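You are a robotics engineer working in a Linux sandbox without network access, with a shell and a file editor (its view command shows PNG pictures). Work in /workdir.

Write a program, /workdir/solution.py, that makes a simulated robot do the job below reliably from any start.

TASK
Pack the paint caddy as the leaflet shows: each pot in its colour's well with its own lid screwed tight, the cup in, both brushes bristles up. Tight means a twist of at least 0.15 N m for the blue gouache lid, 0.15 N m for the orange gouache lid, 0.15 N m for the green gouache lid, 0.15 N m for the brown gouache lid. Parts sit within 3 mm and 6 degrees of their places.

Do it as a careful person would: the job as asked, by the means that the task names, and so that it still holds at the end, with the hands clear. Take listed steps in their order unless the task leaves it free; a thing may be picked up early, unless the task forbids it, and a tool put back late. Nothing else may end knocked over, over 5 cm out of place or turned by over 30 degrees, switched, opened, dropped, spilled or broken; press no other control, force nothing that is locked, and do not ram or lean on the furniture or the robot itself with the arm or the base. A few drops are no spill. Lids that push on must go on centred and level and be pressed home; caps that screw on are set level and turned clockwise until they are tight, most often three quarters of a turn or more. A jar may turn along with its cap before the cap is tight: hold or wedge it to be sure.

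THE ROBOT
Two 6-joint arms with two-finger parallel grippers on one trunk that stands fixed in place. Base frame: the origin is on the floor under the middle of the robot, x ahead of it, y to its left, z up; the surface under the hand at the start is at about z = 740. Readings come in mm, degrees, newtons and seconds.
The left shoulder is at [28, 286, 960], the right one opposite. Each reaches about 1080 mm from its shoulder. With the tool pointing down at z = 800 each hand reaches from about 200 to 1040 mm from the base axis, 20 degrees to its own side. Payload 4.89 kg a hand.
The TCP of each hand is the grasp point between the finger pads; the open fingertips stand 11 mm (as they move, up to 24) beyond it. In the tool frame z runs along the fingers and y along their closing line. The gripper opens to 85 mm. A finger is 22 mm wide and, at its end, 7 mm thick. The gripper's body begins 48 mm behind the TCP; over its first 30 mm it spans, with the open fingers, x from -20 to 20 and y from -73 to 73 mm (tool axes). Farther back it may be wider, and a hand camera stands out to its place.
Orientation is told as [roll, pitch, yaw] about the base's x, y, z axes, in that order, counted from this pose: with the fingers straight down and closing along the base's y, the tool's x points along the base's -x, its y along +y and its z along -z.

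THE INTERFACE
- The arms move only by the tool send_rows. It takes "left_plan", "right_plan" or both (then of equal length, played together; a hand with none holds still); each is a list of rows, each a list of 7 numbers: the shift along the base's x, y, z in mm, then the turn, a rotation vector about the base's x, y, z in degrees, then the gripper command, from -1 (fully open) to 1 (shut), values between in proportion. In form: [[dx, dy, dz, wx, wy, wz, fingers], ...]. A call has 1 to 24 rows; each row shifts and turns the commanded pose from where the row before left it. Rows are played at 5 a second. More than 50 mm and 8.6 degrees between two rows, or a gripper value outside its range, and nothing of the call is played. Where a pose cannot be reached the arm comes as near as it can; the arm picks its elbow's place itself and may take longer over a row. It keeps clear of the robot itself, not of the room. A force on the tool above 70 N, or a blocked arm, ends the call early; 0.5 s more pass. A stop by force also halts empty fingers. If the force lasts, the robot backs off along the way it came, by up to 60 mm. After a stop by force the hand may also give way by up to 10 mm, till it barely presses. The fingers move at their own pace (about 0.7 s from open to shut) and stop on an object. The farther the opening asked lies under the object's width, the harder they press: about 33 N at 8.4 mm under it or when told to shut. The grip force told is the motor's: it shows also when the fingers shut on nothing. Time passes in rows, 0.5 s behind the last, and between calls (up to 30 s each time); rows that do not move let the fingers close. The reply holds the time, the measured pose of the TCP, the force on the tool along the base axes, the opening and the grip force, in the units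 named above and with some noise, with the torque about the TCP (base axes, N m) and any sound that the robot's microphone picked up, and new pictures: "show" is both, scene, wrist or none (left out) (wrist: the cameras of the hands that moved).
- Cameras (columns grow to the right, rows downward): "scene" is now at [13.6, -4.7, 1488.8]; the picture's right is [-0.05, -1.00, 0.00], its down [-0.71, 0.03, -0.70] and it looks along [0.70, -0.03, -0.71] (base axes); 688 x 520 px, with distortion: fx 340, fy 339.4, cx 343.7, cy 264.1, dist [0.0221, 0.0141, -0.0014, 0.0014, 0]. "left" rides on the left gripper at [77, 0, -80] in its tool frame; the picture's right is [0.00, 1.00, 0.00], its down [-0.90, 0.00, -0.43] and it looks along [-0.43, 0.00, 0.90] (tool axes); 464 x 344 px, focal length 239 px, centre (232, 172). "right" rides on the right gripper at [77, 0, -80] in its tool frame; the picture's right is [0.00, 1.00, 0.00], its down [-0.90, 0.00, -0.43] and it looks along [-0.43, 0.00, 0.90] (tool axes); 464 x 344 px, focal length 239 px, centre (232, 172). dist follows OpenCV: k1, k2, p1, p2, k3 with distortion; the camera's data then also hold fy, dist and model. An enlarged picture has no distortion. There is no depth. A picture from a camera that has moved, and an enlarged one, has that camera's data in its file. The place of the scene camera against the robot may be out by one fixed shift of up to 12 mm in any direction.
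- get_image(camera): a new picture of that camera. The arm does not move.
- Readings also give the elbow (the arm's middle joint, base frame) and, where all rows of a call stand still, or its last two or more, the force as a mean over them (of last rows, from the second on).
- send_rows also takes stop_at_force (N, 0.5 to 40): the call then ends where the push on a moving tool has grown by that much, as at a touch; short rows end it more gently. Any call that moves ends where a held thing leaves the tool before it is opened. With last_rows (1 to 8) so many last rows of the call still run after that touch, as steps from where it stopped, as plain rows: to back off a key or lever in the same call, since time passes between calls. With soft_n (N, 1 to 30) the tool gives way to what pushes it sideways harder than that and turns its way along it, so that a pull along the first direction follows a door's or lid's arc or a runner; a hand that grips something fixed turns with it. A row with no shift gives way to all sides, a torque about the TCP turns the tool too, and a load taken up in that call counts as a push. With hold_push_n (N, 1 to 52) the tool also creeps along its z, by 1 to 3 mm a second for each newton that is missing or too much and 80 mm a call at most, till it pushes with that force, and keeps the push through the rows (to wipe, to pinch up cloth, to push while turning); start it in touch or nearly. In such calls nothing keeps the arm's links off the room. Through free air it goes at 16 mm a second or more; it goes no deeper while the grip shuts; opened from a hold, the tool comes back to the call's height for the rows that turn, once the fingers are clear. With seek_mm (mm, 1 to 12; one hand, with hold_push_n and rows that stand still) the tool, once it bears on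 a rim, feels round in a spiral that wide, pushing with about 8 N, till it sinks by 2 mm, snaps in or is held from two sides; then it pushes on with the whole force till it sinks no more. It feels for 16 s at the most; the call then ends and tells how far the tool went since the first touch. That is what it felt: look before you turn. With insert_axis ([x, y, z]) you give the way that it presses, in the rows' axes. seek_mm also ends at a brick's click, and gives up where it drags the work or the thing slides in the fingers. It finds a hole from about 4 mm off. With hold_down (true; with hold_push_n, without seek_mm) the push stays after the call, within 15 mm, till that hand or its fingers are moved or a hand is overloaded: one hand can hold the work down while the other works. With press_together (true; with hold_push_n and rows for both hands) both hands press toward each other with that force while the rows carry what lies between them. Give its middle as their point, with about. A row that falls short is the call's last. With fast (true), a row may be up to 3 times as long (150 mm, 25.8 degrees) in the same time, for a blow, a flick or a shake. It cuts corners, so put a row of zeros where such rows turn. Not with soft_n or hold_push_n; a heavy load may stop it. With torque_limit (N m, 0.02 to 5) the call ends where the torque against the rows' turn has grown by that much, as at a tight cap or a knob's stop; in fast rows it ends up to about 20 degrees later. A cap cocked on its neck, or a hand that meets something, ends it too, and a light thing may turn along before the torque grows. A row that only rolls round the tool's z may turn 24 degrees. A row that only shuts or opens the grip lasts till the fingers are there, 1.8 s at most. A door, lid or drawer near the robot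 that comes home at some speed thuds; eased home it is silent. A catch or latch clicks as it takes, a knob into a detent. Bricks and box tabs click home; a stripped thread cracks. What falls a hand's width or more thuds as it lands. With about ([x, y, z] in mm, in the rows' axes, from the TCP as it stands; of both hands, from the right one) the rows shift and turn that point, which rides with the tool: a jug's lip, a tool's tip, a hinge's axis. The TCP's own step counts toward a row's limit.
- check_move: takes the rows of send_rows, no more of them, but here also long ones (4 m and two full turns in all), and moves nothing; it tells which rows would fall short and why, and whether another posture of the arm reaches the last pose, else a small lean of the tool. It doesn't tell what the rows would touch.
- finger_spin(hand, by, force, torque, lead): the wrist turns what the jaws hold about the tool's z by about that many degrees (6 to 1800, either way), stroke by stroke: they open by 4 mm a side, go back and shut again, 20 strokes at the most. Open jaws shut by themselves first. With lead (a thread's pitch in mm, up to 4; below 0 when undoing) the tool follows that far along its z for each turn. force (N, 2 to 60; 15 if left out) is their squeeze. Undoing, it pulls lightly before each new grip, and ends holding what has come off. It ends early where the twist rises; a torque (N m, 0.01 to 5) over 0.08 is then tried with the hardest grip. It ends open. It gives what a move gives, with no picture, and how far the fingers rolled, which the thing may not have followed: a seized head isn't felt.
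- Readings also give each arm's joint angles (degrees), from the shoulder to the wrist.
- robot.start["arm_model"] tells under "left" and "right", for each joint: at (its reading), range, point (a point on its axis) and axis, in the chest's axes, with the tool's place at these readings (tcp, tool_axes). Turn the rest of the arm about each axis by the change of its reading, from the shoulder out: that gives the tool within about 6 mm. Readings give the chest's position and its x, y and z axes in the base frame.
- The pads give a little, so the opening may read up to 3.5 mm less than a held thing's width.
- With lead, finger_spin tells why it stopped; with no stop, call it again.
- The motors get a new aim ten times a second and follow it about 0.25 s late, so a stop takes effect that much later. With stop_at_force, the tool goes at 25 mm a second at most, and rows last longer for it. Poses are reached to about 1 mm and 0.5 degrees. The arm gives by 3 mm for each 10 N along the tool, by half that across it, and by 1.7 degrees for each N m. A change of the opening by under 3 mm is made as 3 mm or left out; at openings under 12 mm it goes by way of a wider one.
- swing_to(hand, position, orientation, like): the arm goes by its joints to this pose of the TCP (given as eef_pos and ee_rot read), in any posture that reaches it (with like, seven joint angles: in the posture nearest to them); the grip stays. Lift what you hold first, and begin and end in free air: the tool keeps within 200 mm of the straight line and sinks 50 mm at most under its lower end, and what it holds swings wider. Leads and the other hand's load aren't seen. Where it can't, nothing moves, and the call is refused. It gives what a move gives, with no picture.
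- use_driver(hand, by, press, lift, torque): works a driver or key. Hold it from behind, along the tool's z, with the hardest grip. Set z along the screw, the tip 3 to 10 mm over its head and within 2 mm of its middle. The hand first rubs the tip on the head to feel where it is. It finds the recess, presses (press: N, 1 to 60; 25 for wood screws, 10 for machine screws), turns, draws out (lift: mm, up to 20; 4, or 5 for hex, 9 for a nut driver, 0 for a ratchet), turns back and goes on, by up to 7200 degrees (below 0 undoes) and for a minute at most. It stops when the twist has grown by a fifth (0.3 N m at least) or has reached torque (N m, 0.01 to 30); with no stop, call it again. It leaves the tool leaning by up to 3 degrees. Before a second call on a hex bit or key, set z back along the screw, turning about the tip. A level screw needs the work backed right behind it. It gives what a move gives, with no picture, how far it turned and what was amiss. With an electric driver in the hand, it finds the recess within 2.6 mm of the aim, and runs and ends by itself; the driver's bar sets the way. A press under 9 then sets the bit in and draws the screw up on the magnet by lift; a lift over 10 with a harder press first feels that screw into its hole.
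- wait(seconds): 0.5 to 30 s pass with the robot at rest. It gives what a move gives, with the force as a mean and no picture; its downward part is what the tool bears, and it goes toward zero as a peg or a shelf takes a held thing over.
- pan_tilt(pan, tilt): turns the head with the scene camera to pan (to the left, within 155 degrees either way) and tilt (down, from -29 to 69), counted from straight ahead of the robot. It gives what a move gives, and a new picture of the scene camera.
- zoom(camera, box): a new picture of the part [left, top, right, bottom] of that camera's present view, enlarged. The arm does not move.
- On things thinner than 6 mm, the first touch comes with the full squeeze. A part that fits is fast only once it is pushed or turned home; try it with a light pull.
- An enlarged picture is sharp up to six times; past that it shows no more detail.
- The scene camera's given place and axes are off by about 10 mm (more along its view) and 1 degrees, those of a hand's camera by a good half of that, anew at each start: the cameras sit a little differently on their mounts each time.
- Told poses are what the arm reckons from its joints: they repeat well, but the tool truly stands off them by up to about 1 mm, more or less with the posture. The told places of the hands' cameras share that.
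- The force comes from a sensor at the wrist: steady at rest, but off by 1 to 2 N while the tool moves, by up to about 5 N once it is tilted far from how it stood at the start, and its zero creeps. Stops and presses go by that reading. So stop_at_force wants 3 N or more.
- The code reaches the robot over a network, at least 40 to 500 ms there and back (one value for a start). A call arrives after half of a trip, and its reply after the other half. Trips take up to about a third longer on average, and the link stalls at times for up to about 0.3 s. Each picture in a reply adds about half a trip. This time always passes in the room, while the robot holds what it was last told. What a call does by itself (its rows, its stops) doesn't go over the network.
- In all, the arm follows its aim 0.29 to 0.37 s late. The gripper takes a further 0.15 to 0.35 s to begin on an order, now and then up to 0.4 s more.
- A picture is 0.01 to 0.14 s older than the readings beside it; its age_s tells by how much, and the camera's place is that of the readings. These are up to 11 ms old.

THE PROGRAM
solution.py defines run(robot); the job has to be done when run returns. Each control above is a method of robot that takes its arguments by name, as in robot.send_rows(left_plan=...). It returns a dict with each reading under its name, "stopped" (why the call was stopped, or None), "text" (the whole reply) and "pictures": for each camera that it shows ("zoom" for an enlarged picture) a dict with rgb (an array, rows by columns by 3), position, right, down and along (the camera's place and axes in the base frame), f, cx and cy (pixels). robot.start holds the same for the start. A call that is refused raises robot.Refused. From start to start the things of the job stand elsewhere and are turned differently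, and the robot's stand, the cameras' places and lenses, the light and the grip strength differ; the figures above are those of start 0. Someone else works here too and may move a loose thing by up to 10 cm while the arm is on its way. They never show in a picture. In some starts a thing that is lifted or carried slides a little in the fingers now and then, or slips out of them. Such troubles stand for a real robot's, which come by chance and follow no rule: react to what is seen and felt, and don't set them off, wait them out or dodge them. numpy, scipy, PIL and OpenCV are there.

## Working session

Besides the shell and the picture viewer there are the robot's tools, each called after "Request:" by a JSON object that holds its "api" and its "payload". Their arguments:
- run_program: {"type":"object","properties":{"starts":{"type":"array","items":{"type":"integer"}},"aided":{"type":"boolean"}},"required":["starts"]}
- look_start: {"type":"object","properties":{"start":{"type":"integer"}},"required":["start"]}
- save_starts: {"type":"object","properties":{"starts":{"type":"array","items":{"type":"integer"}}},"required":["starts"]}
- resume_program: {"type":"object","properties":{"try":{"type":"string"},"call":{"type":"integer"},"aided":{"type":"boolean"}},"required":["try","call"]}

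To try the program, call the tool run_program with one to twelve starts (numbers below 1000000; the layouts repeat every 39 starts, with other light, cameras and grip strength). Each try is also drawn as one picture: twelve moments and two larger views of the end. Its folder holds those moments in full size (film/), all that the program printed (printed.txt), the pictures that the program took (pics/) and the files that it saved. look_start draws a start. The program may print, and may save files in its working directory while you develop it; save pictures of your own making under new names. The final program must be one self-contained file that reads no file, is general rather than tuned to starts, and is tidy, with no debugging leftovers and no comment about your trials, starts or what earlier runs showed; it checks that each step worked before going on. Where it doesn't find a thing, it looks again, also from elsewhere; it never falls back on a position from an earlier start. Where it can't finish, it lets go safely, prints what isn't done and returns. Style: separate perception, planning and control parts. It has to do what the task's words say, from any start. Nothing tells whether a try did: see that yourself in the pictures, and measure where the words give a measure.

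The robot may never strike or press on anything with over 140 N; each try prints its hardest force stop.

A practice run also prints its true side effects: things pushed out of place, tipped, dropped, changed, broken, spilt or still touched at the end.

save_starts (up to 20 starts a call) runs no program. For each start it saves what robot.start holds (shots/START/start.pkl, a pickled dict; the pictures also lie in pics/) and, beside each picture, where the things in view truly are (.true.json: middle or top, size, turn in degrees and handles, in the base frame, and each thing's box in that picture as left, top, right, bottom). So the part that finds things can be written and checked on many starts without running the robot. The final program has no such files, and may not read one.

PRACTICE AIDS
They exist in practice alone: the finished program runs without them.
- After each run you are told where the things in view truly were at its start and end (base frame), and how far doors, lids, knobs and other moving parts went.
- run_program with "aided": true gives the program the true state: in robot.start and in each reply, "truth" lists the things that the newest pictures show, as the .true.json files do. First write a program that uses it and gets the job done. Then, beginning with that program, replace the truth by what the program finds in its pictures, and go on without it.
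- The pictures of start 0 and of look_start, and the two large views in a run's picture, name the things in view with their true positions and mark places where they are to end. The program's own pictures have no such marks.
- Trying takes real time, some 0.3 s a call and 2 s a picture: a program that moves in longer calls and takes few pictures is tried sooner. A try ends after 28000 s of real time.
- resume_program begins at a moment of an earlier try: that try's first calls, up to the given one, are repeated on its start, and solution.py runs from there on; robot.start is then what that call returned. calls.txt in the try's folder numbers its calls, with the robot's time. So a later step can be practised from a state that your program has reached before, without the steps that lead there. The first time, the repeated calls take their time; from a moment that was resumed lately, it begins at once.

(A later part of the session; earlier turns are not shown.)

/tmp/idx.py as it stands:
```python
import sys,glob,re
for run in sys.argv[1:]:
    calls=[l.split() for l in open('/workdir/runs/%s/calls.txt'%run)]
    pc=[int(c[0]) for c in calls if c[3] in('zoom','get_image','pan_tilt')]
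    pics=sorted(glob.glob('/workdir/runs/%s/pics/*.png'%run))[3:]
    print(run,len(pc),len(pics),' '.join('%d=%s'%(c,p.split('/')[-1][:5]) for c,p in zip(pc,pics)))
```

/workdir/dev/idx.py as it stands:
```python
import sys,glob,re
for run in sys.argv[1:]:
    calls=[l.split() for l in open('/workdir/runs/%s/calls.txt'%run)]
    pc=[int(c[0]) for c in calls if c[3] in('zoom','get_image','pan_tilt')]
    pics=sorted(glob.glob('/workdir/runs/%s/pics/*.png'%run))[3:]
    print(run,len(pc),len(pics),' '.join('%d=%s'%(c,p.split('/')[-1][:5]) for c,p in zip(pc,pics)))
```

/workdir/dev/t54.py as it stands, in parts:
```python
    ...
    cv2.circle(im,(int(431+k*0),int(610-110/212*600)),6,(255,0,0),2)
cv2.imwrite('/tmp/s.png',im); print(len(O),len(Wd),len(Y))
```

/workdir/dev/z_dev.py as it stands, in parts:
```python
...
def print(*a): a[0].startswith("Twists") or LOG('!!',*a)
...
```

Request:
{"api": "run_program", "payload": {"starts": [500,501,502,503,504,505,506,507,508,509], "aided": false}}

```text
start 500: the program ran to its end; ended at 903 s after 416 calls; force stops 0; side effects: none; picture: runs/041_start500/film.png
truly, at the start (base frame, mm): wooden paint caddy middle [675.0, -75.0, 758.0], turned -90.0 degrees; blue gouache pot middle [524.0, 149.0, 765.0], turned -136.0 degrees; orange gouache pot middle [528.0, 257.0, 765.0], turned -30.0 degrees; green gouache pot middle [847.0, 33.0, 761.0], turned 0.0 degrees; brown gouache pot middle [803.0, 146.0, 777.0], turned 93.0 degrees; white brush cup middle [757.0, 279.0, 775.0], turned -82.0 degrees; thick stencil brush middle [763.0, -265.0, 770.0], turned -90.0 degrees; thin stencil brush middle [763.0, -325.0, 768.0], turned -90.0 degrees; blue gouache lid middle [820.0, -163.0,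 746.0], turned -20.0 degrees; orange gouache lid middle [654.0, -501.0, 756.0], turned -120.0 degrees; green gouache lid middle [808.0, -31.0, 746.0], turned -7.0 degrees; brown gouache lid middle [448.0, -382.0, 746.0], turned -178.0 degrees; lid ware board middle [725.0, -360.0, 753.0], turned -90.0 degrees; paint pot ware board middle [725.0, 210.0, 746.0], turned -90.0 degrees
truly, at the end (base frame, mm): wooden paint caddy middle [676.0, -74.0, 758.0], turned -90.0 degrees; blue gouache pot middle [639.0, 4.0, 771.0], turned -170.0 degrees; orange gouache pot middle [638.0, -73.0, 771.0], turned -113.0 degrees; green gouache pot middle [637.0, -151.0, 771.0], turned 151.0 degrees; brown gouache pot middle [716.0, 5.0, 771.0], turned 73.0 degrees; white brush cup middle [715.0, -74.0, 769.0], turned -120.0 degrees; thick stencil brush middle [714.0, -134.0, 804.0], turned -60.0 degrees; thin stencil brush middle [714.0, -174.0, 804.0], turned -48.0 degrees; blue gouache lid middle [639.0, 4.0, 793.0], turned 161.0 degrees; orange gouache lid middle [638.0, -73.0, 793.0], turned 36.0 degrees; green gouache lid middle [637.0, -151.0, 793.0], turned 161.0 degrees; brown gouache lid middle [716.0, 5.0, 793.0], turned 48.0 degrees
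Trouble: the green pot may not be where it seemed to be
Trouble: the right hand did not arrive (stopped in row 9 (right hand): the held thing left the tool; the commanded pose is now the measured one)
The caddy is packed.
Twists (N m): brown lid 0.28, blue lid 0.28, orange lid 0.28, green lid 0.28

start 501: the program ran to its end; ended at 832 s after 396 calls; force stops 0; side effects: none; picture: runs/041_start501/film.png
truly, at the start (base frame, mm): wooden paint caddy middle [685.0, -84.0, 758.0], turned -94.0 degrees; blue gouache pot middle [509.0, 184.0, 761.0], turned 88.0 degrees; orange gouache pot middle [714.0, 280.0, 777.0], turned -120.0 degrees; green gouache pot middle [818.0, 231.0, 777.0], turned -34.0 degrees; brown gouache pot middle [638.0, 242.0, 777.0], turned -126.0 degrees; white brush cup middle [836.0, 38.0, 763.0], turned -4.0 degrees; thick stencil brush middle [758.0, -283.0, 770.0], turned -91.0 degrees; thin stencil brush middle [757.0, -343.0, 768.0], turned -91.0 degrees; blue gouache lid middle [569.0, -510.0, 755.0], turned -77.0 degrees; orange gouache lid middle [765.0, -469.0, 758.0], turned -98.0 degrees; green gouache lid middle [837.0, -156.0, 746.0], turned -7.0 degrees; brown gouache lid middle [619.0, -298.0, 758.0], turned 169.0 degrees; paint pot ware board middle [720.0, 201.0, 746.0], turned -91.0 degrees; lid ware board middle [718.0, -377.0, 753.0], turned -91.0 degrees
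truly, at the end (base frame, mm): wooden paint caddy middle [686.0, -84.0, 758.0], turned -95.0 degrees; blue gouache pot middle [654.0, -2.0, 771.0], turned -132.0 degrees; orange gouache pot middle [648.0, -80.0, 771.0], turned 178.0 degrees; green gouache pot middle [642.0, -159.0, 771.0], turned -89.0 degrees; brown gouache pot middle [730.0, -8.0, 771.0], turned 177.0 degrees; white brush cup middle [725.0, -86.0, 769.0], turned -48.0 degrees; thick stencil brush middle [721.0, -146.0, 804.0], turned -91.0 degrees; thin stencil brush middle [717.0, -186.0, 804.0], turned -63.0 degrees; blue gouache lid middle [654.0, -2.0, 793.0], turned 112.0 degrees; orange gouache lid middle [648.0, -80.0, 793.0], turned 97.0 degrees; green gouache lid middle [642.0, -159.0, 793.0], turned 169.0 degrees; brown gouache lid middle [730.0, -8.0, 793.0], turned -18.0 degrees
Trouble: the fingers missed the blue lid
The caddy is packed.
Twists (N m): brown lid 0.28, blue lid 0.28, orange lid 0.28, green lid 0.28

start 502: the program ran to its end; ended at 753 s after 362 calls; force stops 0; side effects: none; picture: runs/041_start502/film.png
truly, at the start (base frame, mm): wooden paint caddy middle [839.0, -36.0, 758.0], turned -90.0 degrees; blue gouache pot middle [707.0, -28.0, 765.0], turned -4.0 degrees; orange gouache pot middle [682.0, 233.0, 765.0], turned 138.0 degrees; green gouache pot middle [782.0, 156.0, 777.0], turned -56.0 degrees; brown gouache pot middle [976.0, 132.0, 777.0], turned -39.0 degrees; white brush cup middle [951.0, 285.0, 775.0], turned -62.0 degrees; thick stencil brush middle [913.0, -215.0, 770.0], turned -90.0 degrees; thin stencil brush middle [913.0, -275.0, 768.0], turned -90.0 degrees; blue gouache lid middle [629.0, -152.0, 746.0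], turned -104.0 degrees; orange gouache lid middle [779.0, -256.0, 758.0], turned 98.0 degrees; green gouache lid middle [983.0, -109.0, 746.0], turned -72.0 degrees; brown gouache lid middle [664.0, -242.0, 746.0], turned 126.0 degrees; paint pot ware board middle [875.0, 260.0, 746.0], turned -90.0 degrees; lid ware board middle [875.0, -310.0, 753.0], turned -90.0 degrees
truly, at the end (base frame, mm): wooden paint caddy middle [840.0, -36.0, 758.0], turned -90.0 degrees; blue gouache pot middle [800.0, 43.0, 771.0], turned -8.0 degrees; orange gouache pot middle [801.0, -36.0, 771.0], turned 96.0 degrees; green gouache pot middle [801.0, -113.0, 771.0], turned -120.0 degrees; brown gouache pot middle [880.0, 42.0, 771.0], turned -68.0 degrees; white brush cup middle [879.0, -36.0, 769.0], turned -107.0 degrees; thick stencil brush middle [879.0, -96.0, 804.0], turned -75.0 degrees; thin stencil brush middle [879.0, -136.0, 804.0], turned -31.0 degrees; blue gouache lid middle [800.0, 43.0, 793.0], turned 77.0 degrees; orange gouache lid middle [801.0, -36.0, 793.0], turned -79.0 degrees; green gouache lid middle [801.0, -113.0, 793.0], turned 80.0 degrees; brown gouache lid middle [880.0, 42.0, 793.0], turned -66.0 degrees
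The caddy is packed.
Twists (N m): brown lid 0.28, blue lid 0.28, orange lid 0.28, green lid 0.28

start 503: the program ran to its end; ended at 1092 s after 480 calls; force stops 0; side effects: none; picture: runs/041_start503/film.png
truly, at the start (base frame, mm): wooden paint caddy middle [690.0, -71.0, 758.0], turned -95.0 degrees; blue gouache pot middle [542.0, -109.0, 765.0], turned -53.0 degrees; orange gouache pot middle [490.0, 306.0, 761.0], turned 92.0 degrees; green gouache pot middle [751.0, 266.0, 777.0], turned -111.0 degrees; brown gouache pot middle [659.0, 116.0, 777.0], turned -119.0 degrees; white brush cup middle [644.0, 310.0, 775.0], turned -39.0 degrees; thick stencil brush middle [763.0, -265.0, 770.0], turned -90.0 degrees; thin stencil brush middle [763.0, -325.0, 768.0], turned -90.0 degrees; blue gouache lid middle [473.0, -210.0, 746.0], turned 177.0 degrees; orange gouache lid middle [733.0, -432.0, 758.0], turned -45.0 degrees; green gouache lid middle [552.0, -311.0, 754.0], turned 89.0 degrees; brown gouache lid middle [622.0, -287.0, 758.0], turned -58.0 degrees; paint pot ware board middle [705.0, 230.0, 746.0], turned -92.0 degrees; lid ware board middle [725.0, -360.0, 753.0], turned -90.0 degrees
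truly, at the end (base frame, mm): wooden paint caddy middle [691.0, -71.0, 758.0], turned -95.0 degrees; blue gouache pot middle [661.0, 11.0, 771.0], turned -45.0 degrees; orange gouache pot middle [653.0, -66.0, 771.0], turned -168.0 degrees; green gouache pot middle [645.0, -145.0, 771.0], turned 163.0 degrees; brown gouache pot middle [737.0, 4.0, 771.0], turned -156.0 degrees; white brush cup middle [731.0, -75.0, 769.0], turned -101.0 degrees; thick stencil brush middle [724.0, -135.0, 804.0], turned -60.0 degrees; thin stencil brush middle [721.0, -174.0, 804.0], turned -30.0 degrees; blue gouache lid middle [661.0, 11.0, 793.0], turned 10.0 degrees; orange gouache lid middle [653.0, -66.0, 793.0], turned 151.0 degrees; green gouache lid middle [645.0, -145.0, 793.0], turned 89.0 degrees; brown gouache lid middle [737.0, 4.0, 793.0], turned 113.0 degrees
Trouble: the fingers missed the brown pot
Trouble: the left hand did not arrive (stopped in row 5 (left hand): the held thing left the tool; the commanded pose is now the measured one)
Trouble: the right hand did not arrive (stopped in row 9 (right hand): the held thing left the tool; the commanded pose is now the measured one)
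The caddy is packed.
Twists (N m): brown lid 0.28, blue lid 0.28, orange lid 0.28, green lid 0.28

start 504: the program ran to its end; ended at 928 s after 437 calls; force stops 0; side effects: none; picture: runs/041_start504/film.png
truly, at the start (base frame, mm): wooden paint caddy middle [840.0, -32.0, 758.0], turned -88.0 degrees; blue gouache pot middle [718.0, 321.0, 777.0], turned -70.0 degrees; orange gouache pot middle [848.0, 161.0, 777.0], turned -177.0 degrees; green gouache pot middle [687.0, 112.0, 765.0], turned 148.0 degrees; brown gouache pot middle [910.0, 302.0, 777.0], turned -103.0 degrees; white brush cup middle [690.0, 251.0, 769.0], turned -4.0 degrees; thick stencil brush middle [913.0, -215.0, 770.0], turned -90.0 degrees; thin stencil brush middle [913.0, -275.0, 768.0], turned -90.0 degrees; blue gouache lid middle [795.0, -508.0, 746.0], turned -122.0 degrees; orange gouache lid middle [709.0, -356.0, 756.0], turned 121.0 degrees; green gouache lid middle [796.0, -282.0, 758.0], turned -135.0 degrees; brown gouache lid middle [926.0, -338.0, 758.0], turned -95.0 degrees; lid ware board middle [875.0, -310.0, 753.0], turned -90.0 degrees
truly, at the end (base frame, mm): wooden paint caddy middle [841.0, -32.0, 758.0], turned -89.0 degrees; blue gouache pot middle [800.0, 47.0, 771.0], turned -99.0 degrees; orange gouache pot middle [801.0, -32.0, 771.0], turned 149.0 degrees; green gouache pot middle [805.0, -110.0, 771.0], turned 133.0 degrees; brown gouache pot middle [879.0, 46.0, 771.0], turned -134.0 degrees; white brush cup middle [879.0, -31.0, 769.0], turned 53.0 degrees; thick stencil brush middle [882.0, -91.0, 804.0], turned -83.0 degrees; thin stencil brush middle [882.0, -131.0, 804.0], turned -60.0 degrees; blue gouache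 lid middle [800.0, 47.0, 793.0], turned 121.0 degrees; orange gouache lid middle [801.0, -32.0, 793.0], turned -6.0 degrees; green gouache lid middle [805.0, -110.0, 793.0], turned 28.0 degrees; brown gouache lid middle [879.0, 46.0, 793.0], turned 71.0 degrees
Trouble: the left hand did not arrive (stopped in row 6 (left hand): the held thing left the tool; the commanded pose is now the measured one)
Trouble: the fingers missed the blue pot
Trouble: the right hand did not arrive (stopped in row 8 (right hand): the held thing left the tool; the commanded pose is now the measured one)
The caddy is packed.
Twists (N m): brown lid 0.28, blue lid 0.28, orange lid 0.28, green lid 0.28

start 505: the program ran to its end; ended at 1006 s after 445 calls; force stops 0; side effects: none; picture: runs/041_start505/film.png
truly, at the start (base frame, mm): wooden paint caddy middle [821.0, -17.0, 758.0], turned -92.0 degrees; blue gouache pot middle [784.0, 316.0, 777.0], turned -39.0 degrees; orange gouache pot middle [681.0, 120.0, 765.0], turned 110.0 degrees; green gouache pot middle [844.0, 209.0, 777.0], turned -175.0 degrees; brown gouache pot middle [957.0, -92.0, 765.0], turned 173.0 degrees; white brush cup middle [992.0, 266.0, 775.0], turned -51.0 degrees; thick stencil brush middle [885.0, -214.0, 770.0], turned -86.0 degrees; thin stencil brush middle [889.0, -274.0, 768.0], turned -86.0 degrees; blue gouache lid middle [642.0, -96.0, 746.0], turned -114.0 degrees; orange gouache lid middle [672.0, -215.0, 754.0], turned -51.0 degrees; green gouache lid middle [844.0, -458.0, 755.0], turned -48.0 degrees; brown gouache lid middle [688.0, -296.0, 757.0], turned 139.0 degrees; lid ware board middle [854.0, -311.0, 753.0], turned -86.0 degrees
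truly, at the end (base frame, mm): wooden paint caddy middle [822.0, -17.0, 758.0], turned -92.0 degrees; blue gouache pot middle [787.0, 62.0, 771.0], turned -84.0 degrees; orange gouache pot middle [783.0, -14.0, 771.0], turned 56.0 degrees; green gouache pot middle [781.0, -94.0, 771.0], turned 143.0 degrees; brown gouache pot middle [865.0, 60.0, 771.0], turned 169.0 degrees; white brush cup middle [860.0, -18.0, 769.0], turned -94.0 degrees; thick stencil brush middle [858.0, -78.0, 804.0], turned -76.0 degrees; thin stencil brush middle [857.0, -119.0, 804.0], turned -44.0 degrees; blue gouache lid middle [787.0, 62.0, 793.0], turned 71.0 degrees; orange gouache lid middle [783.0, -14.0, 793.0], turned 107.0 degrees; green gouache lid middle [781.0, -94.0, 793.0], turned -173.0 degrees; brown gouache lid middle [865.0, 60.0, 793.0], turned -70.0 degrees
Trouble: the blue pot may not be where it seemed to be
The caddy is packed.
Twists (N m): brown lid 0.28, blue lid 0.28, orange lid 0.28, green lid 0.28

start 506: the program ran to its end; ended at 748 s after 369 calls; force stops 0; side effects: none; picture: runs/041_start506/film.png
truly, at the start (base frame, mm): wooden paint caddy middle [775.0, -75.0, 758.0], turned -90.0 degrees; blue gouache pot middle [912.0, -45.0, 765.0], turned 45.0 degrees; orange gouache pot middle [951.0, 81.0, 777.0], turned -74.0 degrees; green gouache pot middle [713.0, 297.0, 777.0], turned 93.0 degrees; brown gouache pot middle [645.0, 34.0, 765.0], turned 162.0 degrees; white brush cup middle [851.0, 210.0, 775.0], turned 14.0 degrees; thick stencil brush middle [863.0, -265.0, 770.0], turned -90.0 degrees; thin stencil brush middle [863.0, -325.0, 768.0], turned -90.0 degrees; blue gouache lid middle [542.0, -161.0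, 746.0], turned 52.0 degrees; orange gouache lid middle [662.0, -420.0, 757.0], turned -37.0 degrees; green gouache lid middle [895.0, -158.0, 746.0], turned 93.0 degrees; brown gouache lid middle [874.0, -460.0, 758.0], turned -90.0 degrees; lid ware board middle [825.0, -360.0, 753.0], turned -90.0 degrees; paint pot ware board middle [825.0, 210.0, 746.0], turned -90.0 degrees
truly, at the end (base frame, mm): wooden paint caddy middle [777.0, -75.0, 758.0], turned -90.0 degrees; blue gouache pot middle [739.0, 4.0, 771.0], turned 23.0 degrees; orange gouache pot middle [739.0, -74.0, 771.0], turned -143.0 degrees; green gouache pot middle [739.0, -152.0, 771.0], turned 32.0 degrees; brown gouache pot middle [816.0, 5.0, 771.0], turned 122.0 degrees; white brush cup middle [816.0, -75.0, 769.0], turned -45.0 degrees; thick stencil brush middle [815.0, -135.0, 804.0], turned -68.0 degrees; thin stencil brush middle [815.0, -175.0, 804.0], turned -44.0 degrees; blue gouache lid middle [739.0, 4.0, 793.0], turned -144.0 degrees; orange gouache lid middle [739.0, -74.0, 793.0], turned 138.0 degrees; green gouache lid middle [739.0, -152.0, 793.0], turned -100.0 degrees; brown gouache lid middle [816.0, 5.0, 793.0], turned 92.0 degrees
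The caddy is packed.
Twists (N m): brown lid 0.28, blue lid 0.28, orange lid 0.28, green lid 0.28

start 507: the program ran to its end; ended at 819 s after 400 calls; force stops 0; side effects: none; picture: runs/041_start507/film.png
truly, at the start (base frame, mm): wooden paint caddy middle [773.0, -76.0, 758.0], turned -88.0 degrees; blue gouache pot middle [622.0, 118.0, 765.0], turned 51.0 degrees; orange gouache pot middle [935.0, 47.0, 765.0], turned -99.0 degrees; green gouache pot middle [877.0, 119.0, 777.0], turned 4.0 degrees; brown gouache pot middle [866.0, 230.0, 777.0], turned -20.0 degrees; white brush cup middle [714.0, 274.0, 775.0], turned -91.0 degrees; thick stencil brush middle [863.0, -265.0, 770.0], turned -90.0 degrees; thin stencil brush middle [863.0, -325.0, 768.0], turned -90.0 degrees; blue gouache lid middle [732.0, -306.0, 758.0], turned 126.0 degrees; orange gouache lid middle [874.0, -404.0, 758.0], turned 44.0 degrees; green gouache lid middle [575.0, -25.0, 746.0], turned 82.0 degrees; brown gouache lid middle [596.0, -380.0, 746.0], turned -61.0 degrees; paint pot ware board middle [825.0, 210.0, 746.0], turned -90.0 degrees; lid ware board middle [825.0, -360.0, 753.0], turned -90.0 degrees
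truly, at the end (base frame, mm): wooden paint caddy middle [774.0, -76.0, 758.0], turned -88.0 degrees; blue gouache pot middle [734.0, 0.0, 771.0], turned 26.0 degrees; orange gouache pot middle [737.0, -77.0, 771.0], turned -146.0 degrees; green gouache pot middle [737.0, -156.0, 771.0], turned -20.0 degrees; brown gouache pot middle [812.0, 4.0, 771.0], turned -66.0 degrees; white brush cup middle [813.0, -74.0, 769.0], turned -136.0 degrees; thick stencil brush middle [816.0, -135.0, 804.0], turned -75.0 degrees; thin stencil brush middle [816.0, -175.0, 804.0], turned -45.0 degrees; blue gouache lid middle [734.0, 0.0, 793.0], turned -61.0 degrees; orange gouache lid middle [737.0, -77.0, 793.0], turned -149.0 degrees; green gouache lid middle [737.0, -156.0, 793.0], turned -116.0 degrees; brown gouache lid middle [812.0, 4.0, 793.0], turned 118.0 degrees
Trouble: the fingers met something on their way to the brown pot
Trouble: the orange lid may not be where it seemed to be
The caddy is packed.
Twists (N m): brown lid 0.28, blue lid 0.28, orange lid 0.28, green lid 0.28

start 508: the program ran to its end; ended at 974 s after 387 calls; force stops 0; side effects: none; picture: runs/041_start508/film.png
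truly, at the start (base frame, mm): wooden paint caddy middle [809.0, -85.0, 758.0], turned -90.0 degrees; blue gouache pot middle [994.0, -62.0, 765.0], turned 126.0 degrees; orange gouache pot middle [829.0, 285.0, 777.0], turned -147.0 degrees; green gouache pot middle [842.0, 149.0, 777.0], turned 81.0 degrees; brown gouache pot middle [690.0, 80.0, 765.0], turned -80.0 degrees; white brush cup middle [956.0, 111.0, 775.0], turned 48.0 degrees; thick stencil brush middle [913.0, -265.0, 770.0], turned -90.0 degrees; thin stencil brush middle [913.0, -325.0, 768.0], turned -90.0 degrees; blue gouache lid middle [692.0, -493.0, 746.0], turned 38.0 degrees; orange gouache lid middle [593.0, -262.0, 746.0], turned -12.0 degrees; green gouache lid middle [860.0, -485.0, 758.0], turned 82.0 degrees; brown gouache lid middle [784.0, -373.0, 758.0], turned 121.0 degrees; paint pot ware board middle [875.0, 210.0, 746.0], turned -90.0 degrees
truly, at the end (base frame, mm): wooden paint caddy middle [809.0, -85.0, 758.0], turned -90.0 degrees; blue gouache pot middle [771.0, -5.0, 771.0], turned 106.0 degrees; orange gouache pot middle [772.0, -84.0, 771.0], turned 163.0 degrees; green gouache pot middle [771.0, -162.0, 771.0], turned 33.0 degrees; brown gouache pot middle [849.0, -6.0, 771.0], turned -135.0 degrees; white brush cup middle [849.0, -85.0, 769.0], turned 18.0 degrees; thick stencil brush middle [848.0, -145.0, 804.0], turned -80.0 degrees; thin stencil brush middle [847.0, -185.0, 804.0], turned -60.0 degrees; blue gouache lid middle [771.0, -5.0, 793.0], turned -162.0 degrees; orange gouache lid middle [772.0, -84.0, 793.0], turned 161.0 degrees; green gouache lid middle [771.0, -162.0, 793.0], turned -82.0 degrees; brown gouache lid middle [849.0, -6.0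, 793.0], turned -85.0 degrees
Trouble: the fingers missed the orange pot
The caddy is packed.
Twists (N m): brown lid 0.28, blue lid 0.28, orange lid 0.28, green lid 0.28

start 509: the program ran to its end; ended at 1065 s after 438 calls; force stops 0; side effects: none; picture: runs/041_start509/film.png
truly, at the start (base frame, mm): wooden paint caddy middle [875.0, -75.0, 758.0], turned -90.0 degrees; blue gouache pot middle [699.0, 289.0, 761.0], turned 87.0 degrees; orange gouache pot middle [854.0, 292.0, 777.0], turned -25.0 degrees; green gouache pot middle [731.0, 151.0, 765.0], turned 149.0 degrees; brown gouache pot middle [957.0, 216.0, 777.0], turned -177.0 degrees; white brush cup middle [999.0, -72.0, 763.0], turned -52.0 degrees; thick stencil brush middle [963.0, -265.0, 770.0], turned -90.0 degrees; thin stencil brush middle [963.0, -325.0, 768.0], turned -90.0 degrees; blue gouache lid middle [700.0, -134.0, 746.0], turned -55.0 degrees; orange gouache lid middle [767.0, -346.0, 758.0], turned -180.0 degrees; green gouache lid middle [685.0, -371.0, 746.0], turned -127.0 degrees; brown gouache lid middle [1002.0, -175.0, 746.0], turned 23.0 degrees; lid ware board middle [925.0, -360.0, 753.0], turned -90.0 degrees
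truly, at the end (base frame, mm): wooden paint caddy middle [877.0, -75.0, 758.0], turned -90.0 degrees; blue gouache pot middle [839.0, 3.0, 771.0], turned -146.0 degrees; orange gouache pot middle [839.0, -74.0, 771.0], turned 60.0 degrees; green gouache pot middle [838.0, -153.0, 771.0], turned 160.0 degrees; brown gouache pot middle [917.0, 4.0, 771.0], turned 147.0 degrees; white brush cup middle [915.0, -75.0, 769.0], turned -37.0 degrees; thick stencil brush middle [915.0, -135.0, 804.0], turned -75.0 degrees; thin stencil brush middle [915.0, -175.0, 804.0], turned -60.0 degrees; blue gouache lid middle [839.0, 3.0, 793.0], turned 130.0 degrees; orange gouache lid middle [839.0, -74.0, 793.0], turned -2.0 degrees; green gouache lid middle [838.0, -153.0, 793.0], turned 70.0 degrees; brown gouache lid middle [917.0, 4.0, 793.0], turned 168.0 degrees
Trouble: the left hand did not arrive (stopped in row 12 (left hand): the held thing left the tool; the commanded pose is now the measured one)
The caddy is packed.
Twists (N m): brown lid 0.28, blue lid 0.28, orange lid 0.28, green lid 0.28
```

```bash
cd /workdir; diff solution.py dev/v4_clean.txt && diff solution.py runs/041_start500/solution.py && echo "solution.py = tried version"; python3 - <<'E'
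import numpy as np
# true end positions as reported: caddy (x,y,yaw), blue, orange, green, brown, cup, thick, thin
R={500:((676,-74,-90),(639,4),(638,-73),(637,-151),(716,5),(715,-74),(714,-134),(714,-174)),
501:((686,-84,-95),(654,-2),(648,-80),(642,-159),(730,-8),(725,-86),(721,-146),(717,-186)),
502:((840,-36,-90),(800,43),(801,-36),(801,-113),(880,42),(879,-36),(879,-96),(879,-136)),
503:((691,-71,-95),(661,11),(653,-66),(645,-145),(737,4),(731,-75),(724,-135),(721,-174)),
504:((841,-32,-89),(800,47),(801,-32),(805,-110),(879,46),(879,-31),(882,-91),(882,-131)),
505:((822,-17,-92),(787,62),(783,-14),(781,-94),(865,60),(860,-18),(858,-78),(857,-119)),
506:((777,-75,-90),(739,4),(739,-74),(739,-152),(816,5),(816,-75),(815,-135),(815,-175)),
507:((774,-76,-88),(734,0),(737,-77),(737,-156),(812,4),(813,-74),(816,-135),(816,-175)),
508:((809,-85,-90),(771,-5),(772,-84),(771,-162),(849,-6),(849,-85),(848,-145),(847,-185)),
509:((877,-75,-90),(839,3),(839,-74),(838,-153),(917,4),(915,-75),(915,-135),(915,-175))}
P=np.array([(-78,-39),(0,-39),(78,-39),(-78,39),(0,39),(60,39),(100,39)])
for k,(c,*p) in R.items():
    a=np.radians(c[2]); M=np.array([[np.cos(a),-np.sin(a)],[np.sin(a),np.cos(a)]])
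    print(k,'largest offset %.1f mm'%np.linalg.norm(P@M.T+c[:2]-np.array(p),axis=1).max())
E
grep -c "left the tool" runs/041_*/printed.txt; grep -c "missed" runs/041_*/printed.txt; sed -n 1,22p solution.py; python3 dev/idx.py 041_start507 | cut -c1-620
```

```text
solution.py = tried version
500 largest offset 2.0 mm
501 largest offset 2.4 mm
502 largest offset 1.4 mm
503 largest offset 2.2 mm
504 largest offset 1.8 mm
505 largest offset 1.6 mm
506 largest offset 2.0 mm
507 largest offset 2.0 mm
508 largest offset 2.2 mm
509 largest offset 1.4 mm
runs/041_start500/printed.txt:1
runs/041_start501/printed.txt:0
runs/041_start502/printed.txt:0
runs/041_start503/printed.txt:2
runs/041_start504/printed.txt:2
runs/041_start505/printed.txt:0
runs/041_start506/printed.txt:0
runs/041_start507/printed.txt:0
runs/041_start508/printed.txt:0
runs/041_start509/printed.txt:1
runs/041_start500/printed.txt:0
runs/041_start501/printed.txt:1
runs/041_start502/printed.txt:0
runs/041_start503/printed.txt:1
runs/041_start504/printed.txt:1
runs/041_start505/printed.txt:0
runs/041_start506/printed.txt:0
runs/041_start507/printed.txt:0
runs/041_start508/printed.txt:1
runs/041_start509/printed.txt:0
"""Packs the paint caddy: pots into their wells, lids screwed tight, then the cup and the brushes.

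The file has these parts:
  geometry and model  the arms' kinematics, the shapes of the things, and what is known of the table
  perception          calibrates the cameras on the caddy's rings and fits the things' outlines to pictures
  planning            chooses grasps, resting places and clear ways
  control             moves an arm, by touch where it is near something
  the job             takes the steps in order, checks each, and looks again where one has failed
"""

from collections import namedtuple
from contextlib import suppress
from functools import lru_cache
from itertools import chain, combinations, islice, product

import cv2
import numpy as np
from scipy import ndimage
from scipy.optimize import least_squares
from scipy.spatial.transform import Rotation, Slerp


041_start507 124 124 3=004_s 4=005_z 5=006_z 6=007_z 7=008_z 8=009_z 9=010_z 10=011_z 11=012_z 13=015_l 15=017_l 17=020_l 20=024_r 22=027_r 24=029_r 26=032_z 27=033_z 28=034_z 29=035_z 30=036_z 31=037_z 32=038_z 33=039_z 34=040_z 35=041_z 36=042_z 37=043_z 38=045_z 40=048_z 45=054_z 46=055_z 47=056_z 48=057_z 49=058_z 50=060_z 52=062_l 55=066_l 57=069_z 63=076_l 69=084_z 71=087_z 72=088_z 73=089_z 75=091_z 81=099_l 86=105_z 88=108_z 89=109_z 90=110_z 92=112_z 98=119_l 103=125_z 105=128_z 106=129_z 107=130_z 109=132_z 115=139_l 120=145_z 122=148_z 123=149_z 124=150_z 126=152_z 132=159_r 137=165_z 139=167_z 173=206
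```

View /workdir/runs/041_start507/film.png

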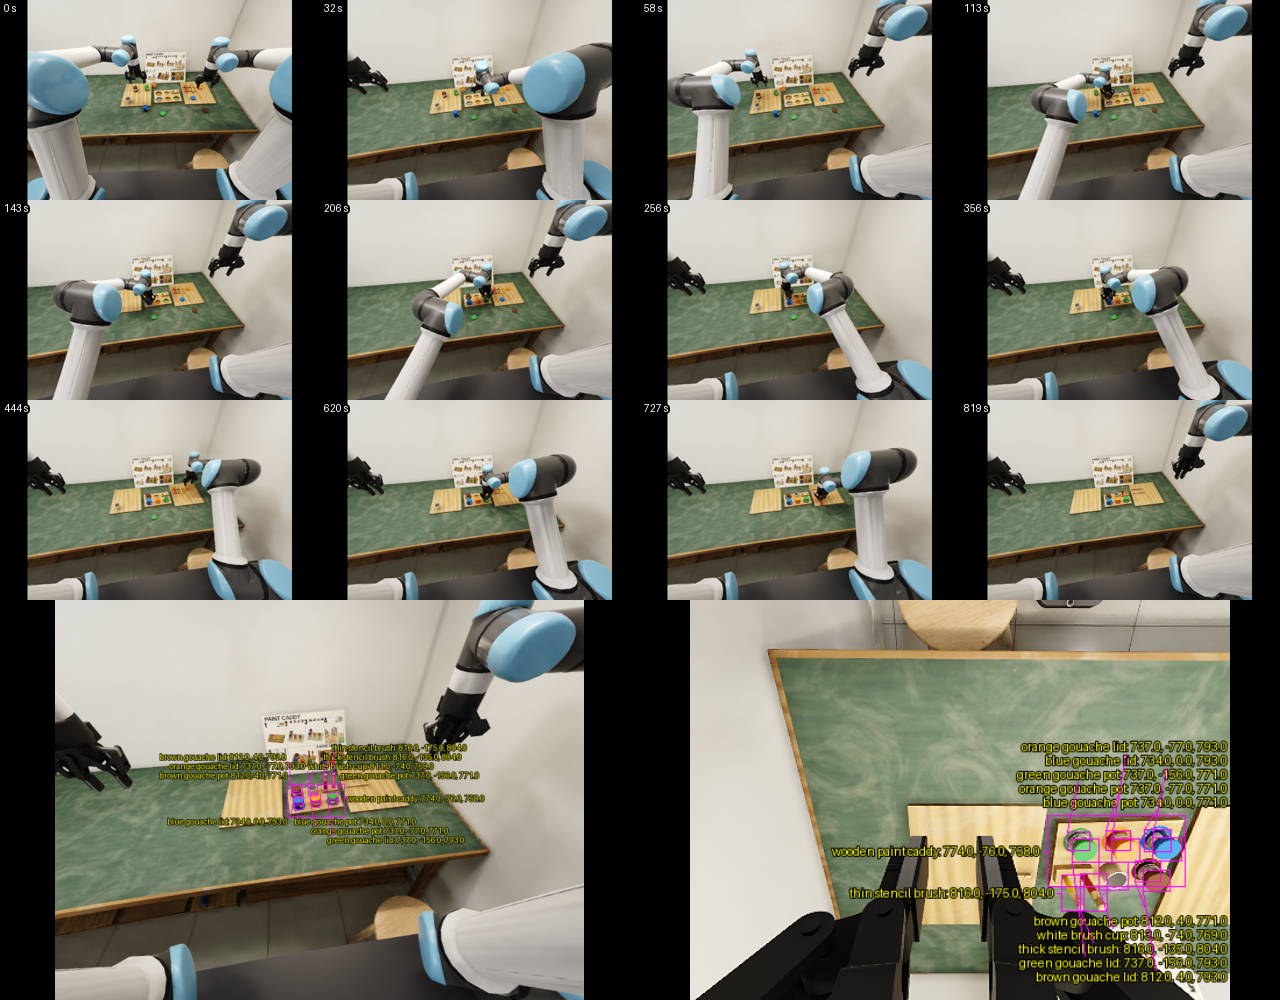

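View /workdir/runs/041_start503/film.png

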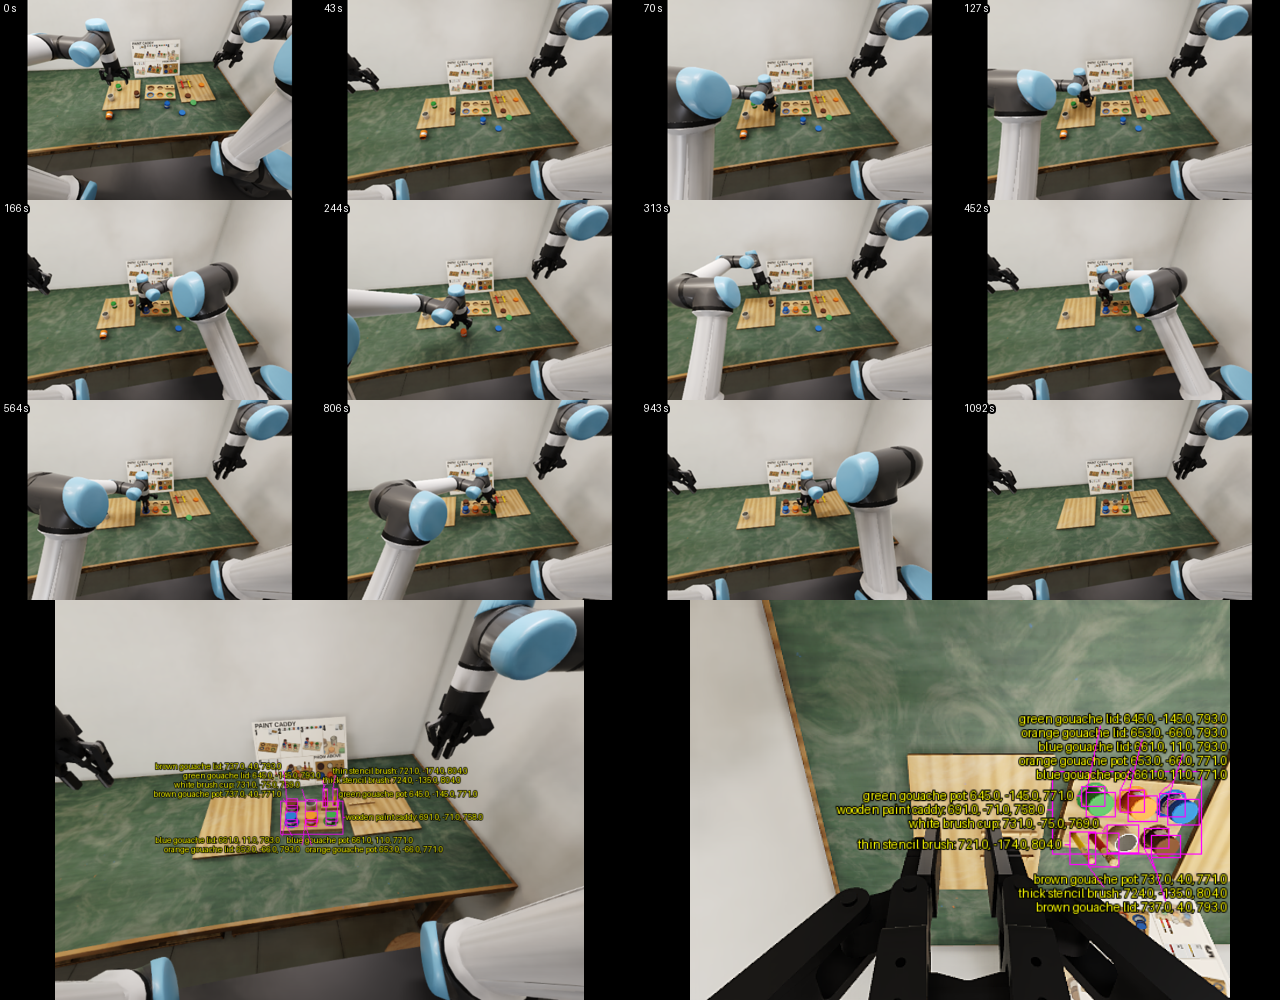

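```bash
cd /workdir; python3 - <<'E'
import glob,cv2,numpy as np,json
ims=[]
def tile(f,label):
    im=cv2.imread(f); s=min(400/im.shape[1],300/im.shape[0]); im=cv2.resize(im,None,fx=s,fy=s,interpolation=cv2.INTER_AREA)
    c=np.zeros((300,400,3),np.uint8); c[:im.shape[0],:im.shape[1]]=im; cv2.putText(c,label,(4,16),0,.55,(0,0,255),2); ims.append(c)
for k in range(500,510):
    F=sorted(glob.glob('runs/041_start%d/pics/*_zoom.png'%k)); tile(F[-2],str(k)+' end')
for n in(48,60): tile(glob.glob('runs/041_start507/pics/%03d_*.png'%n)[0],'507:%d'%n)
cv2.imwrite('/tmp/s.png',np.vstack([np.hstack(ims[i:i+4]) for i in range(0,12,4)]))
E
```

```text
(no output)
```

View /tmp/s.png

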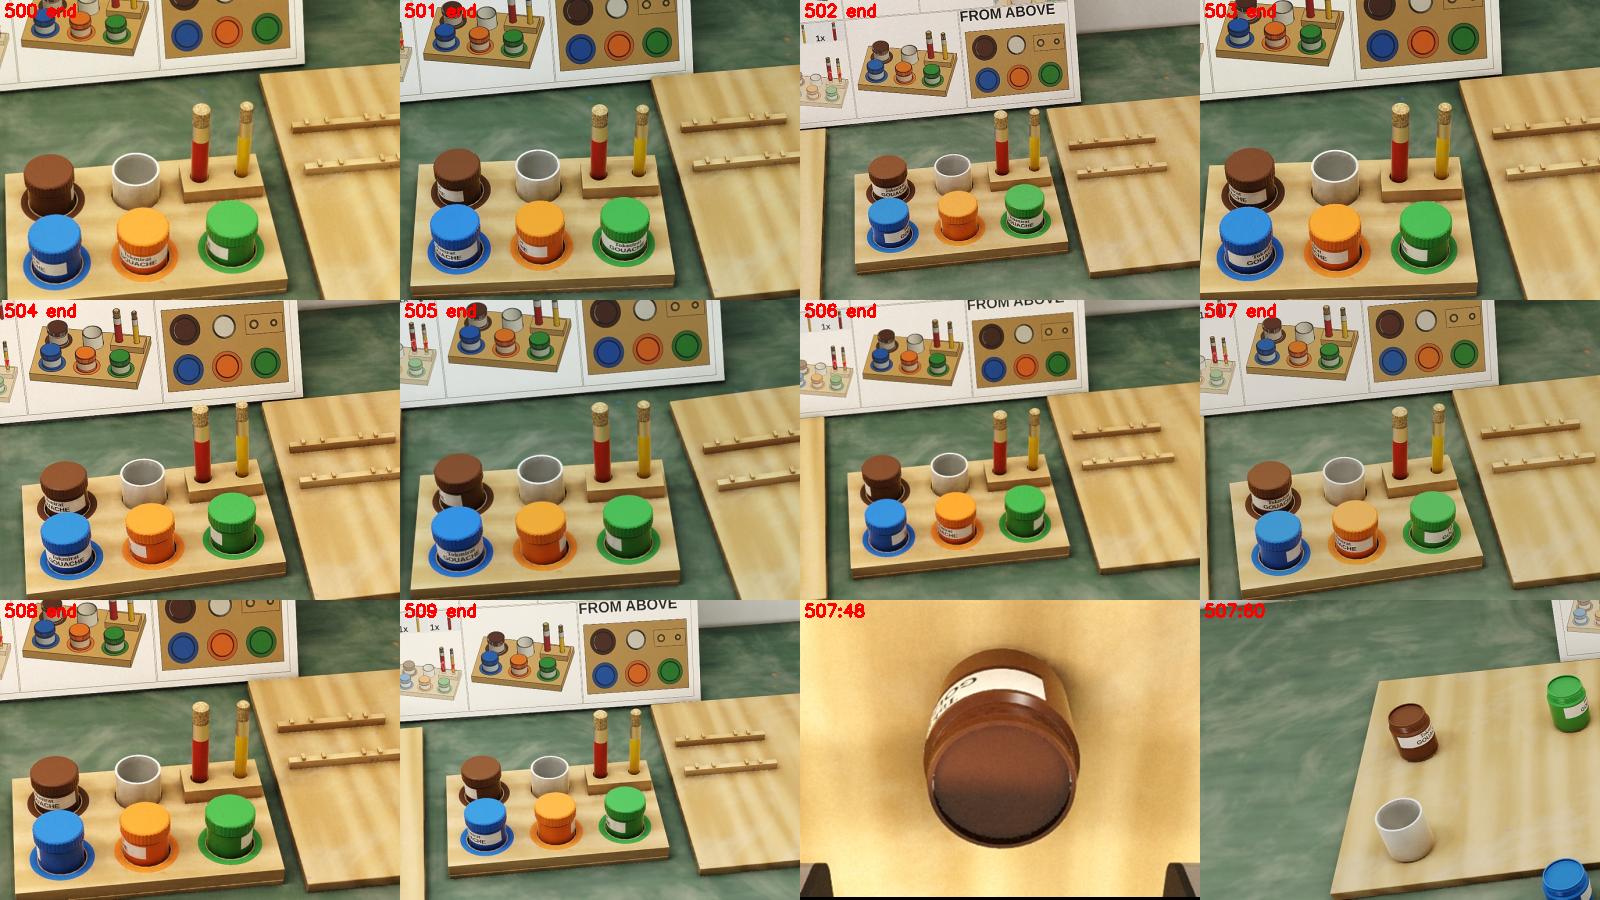

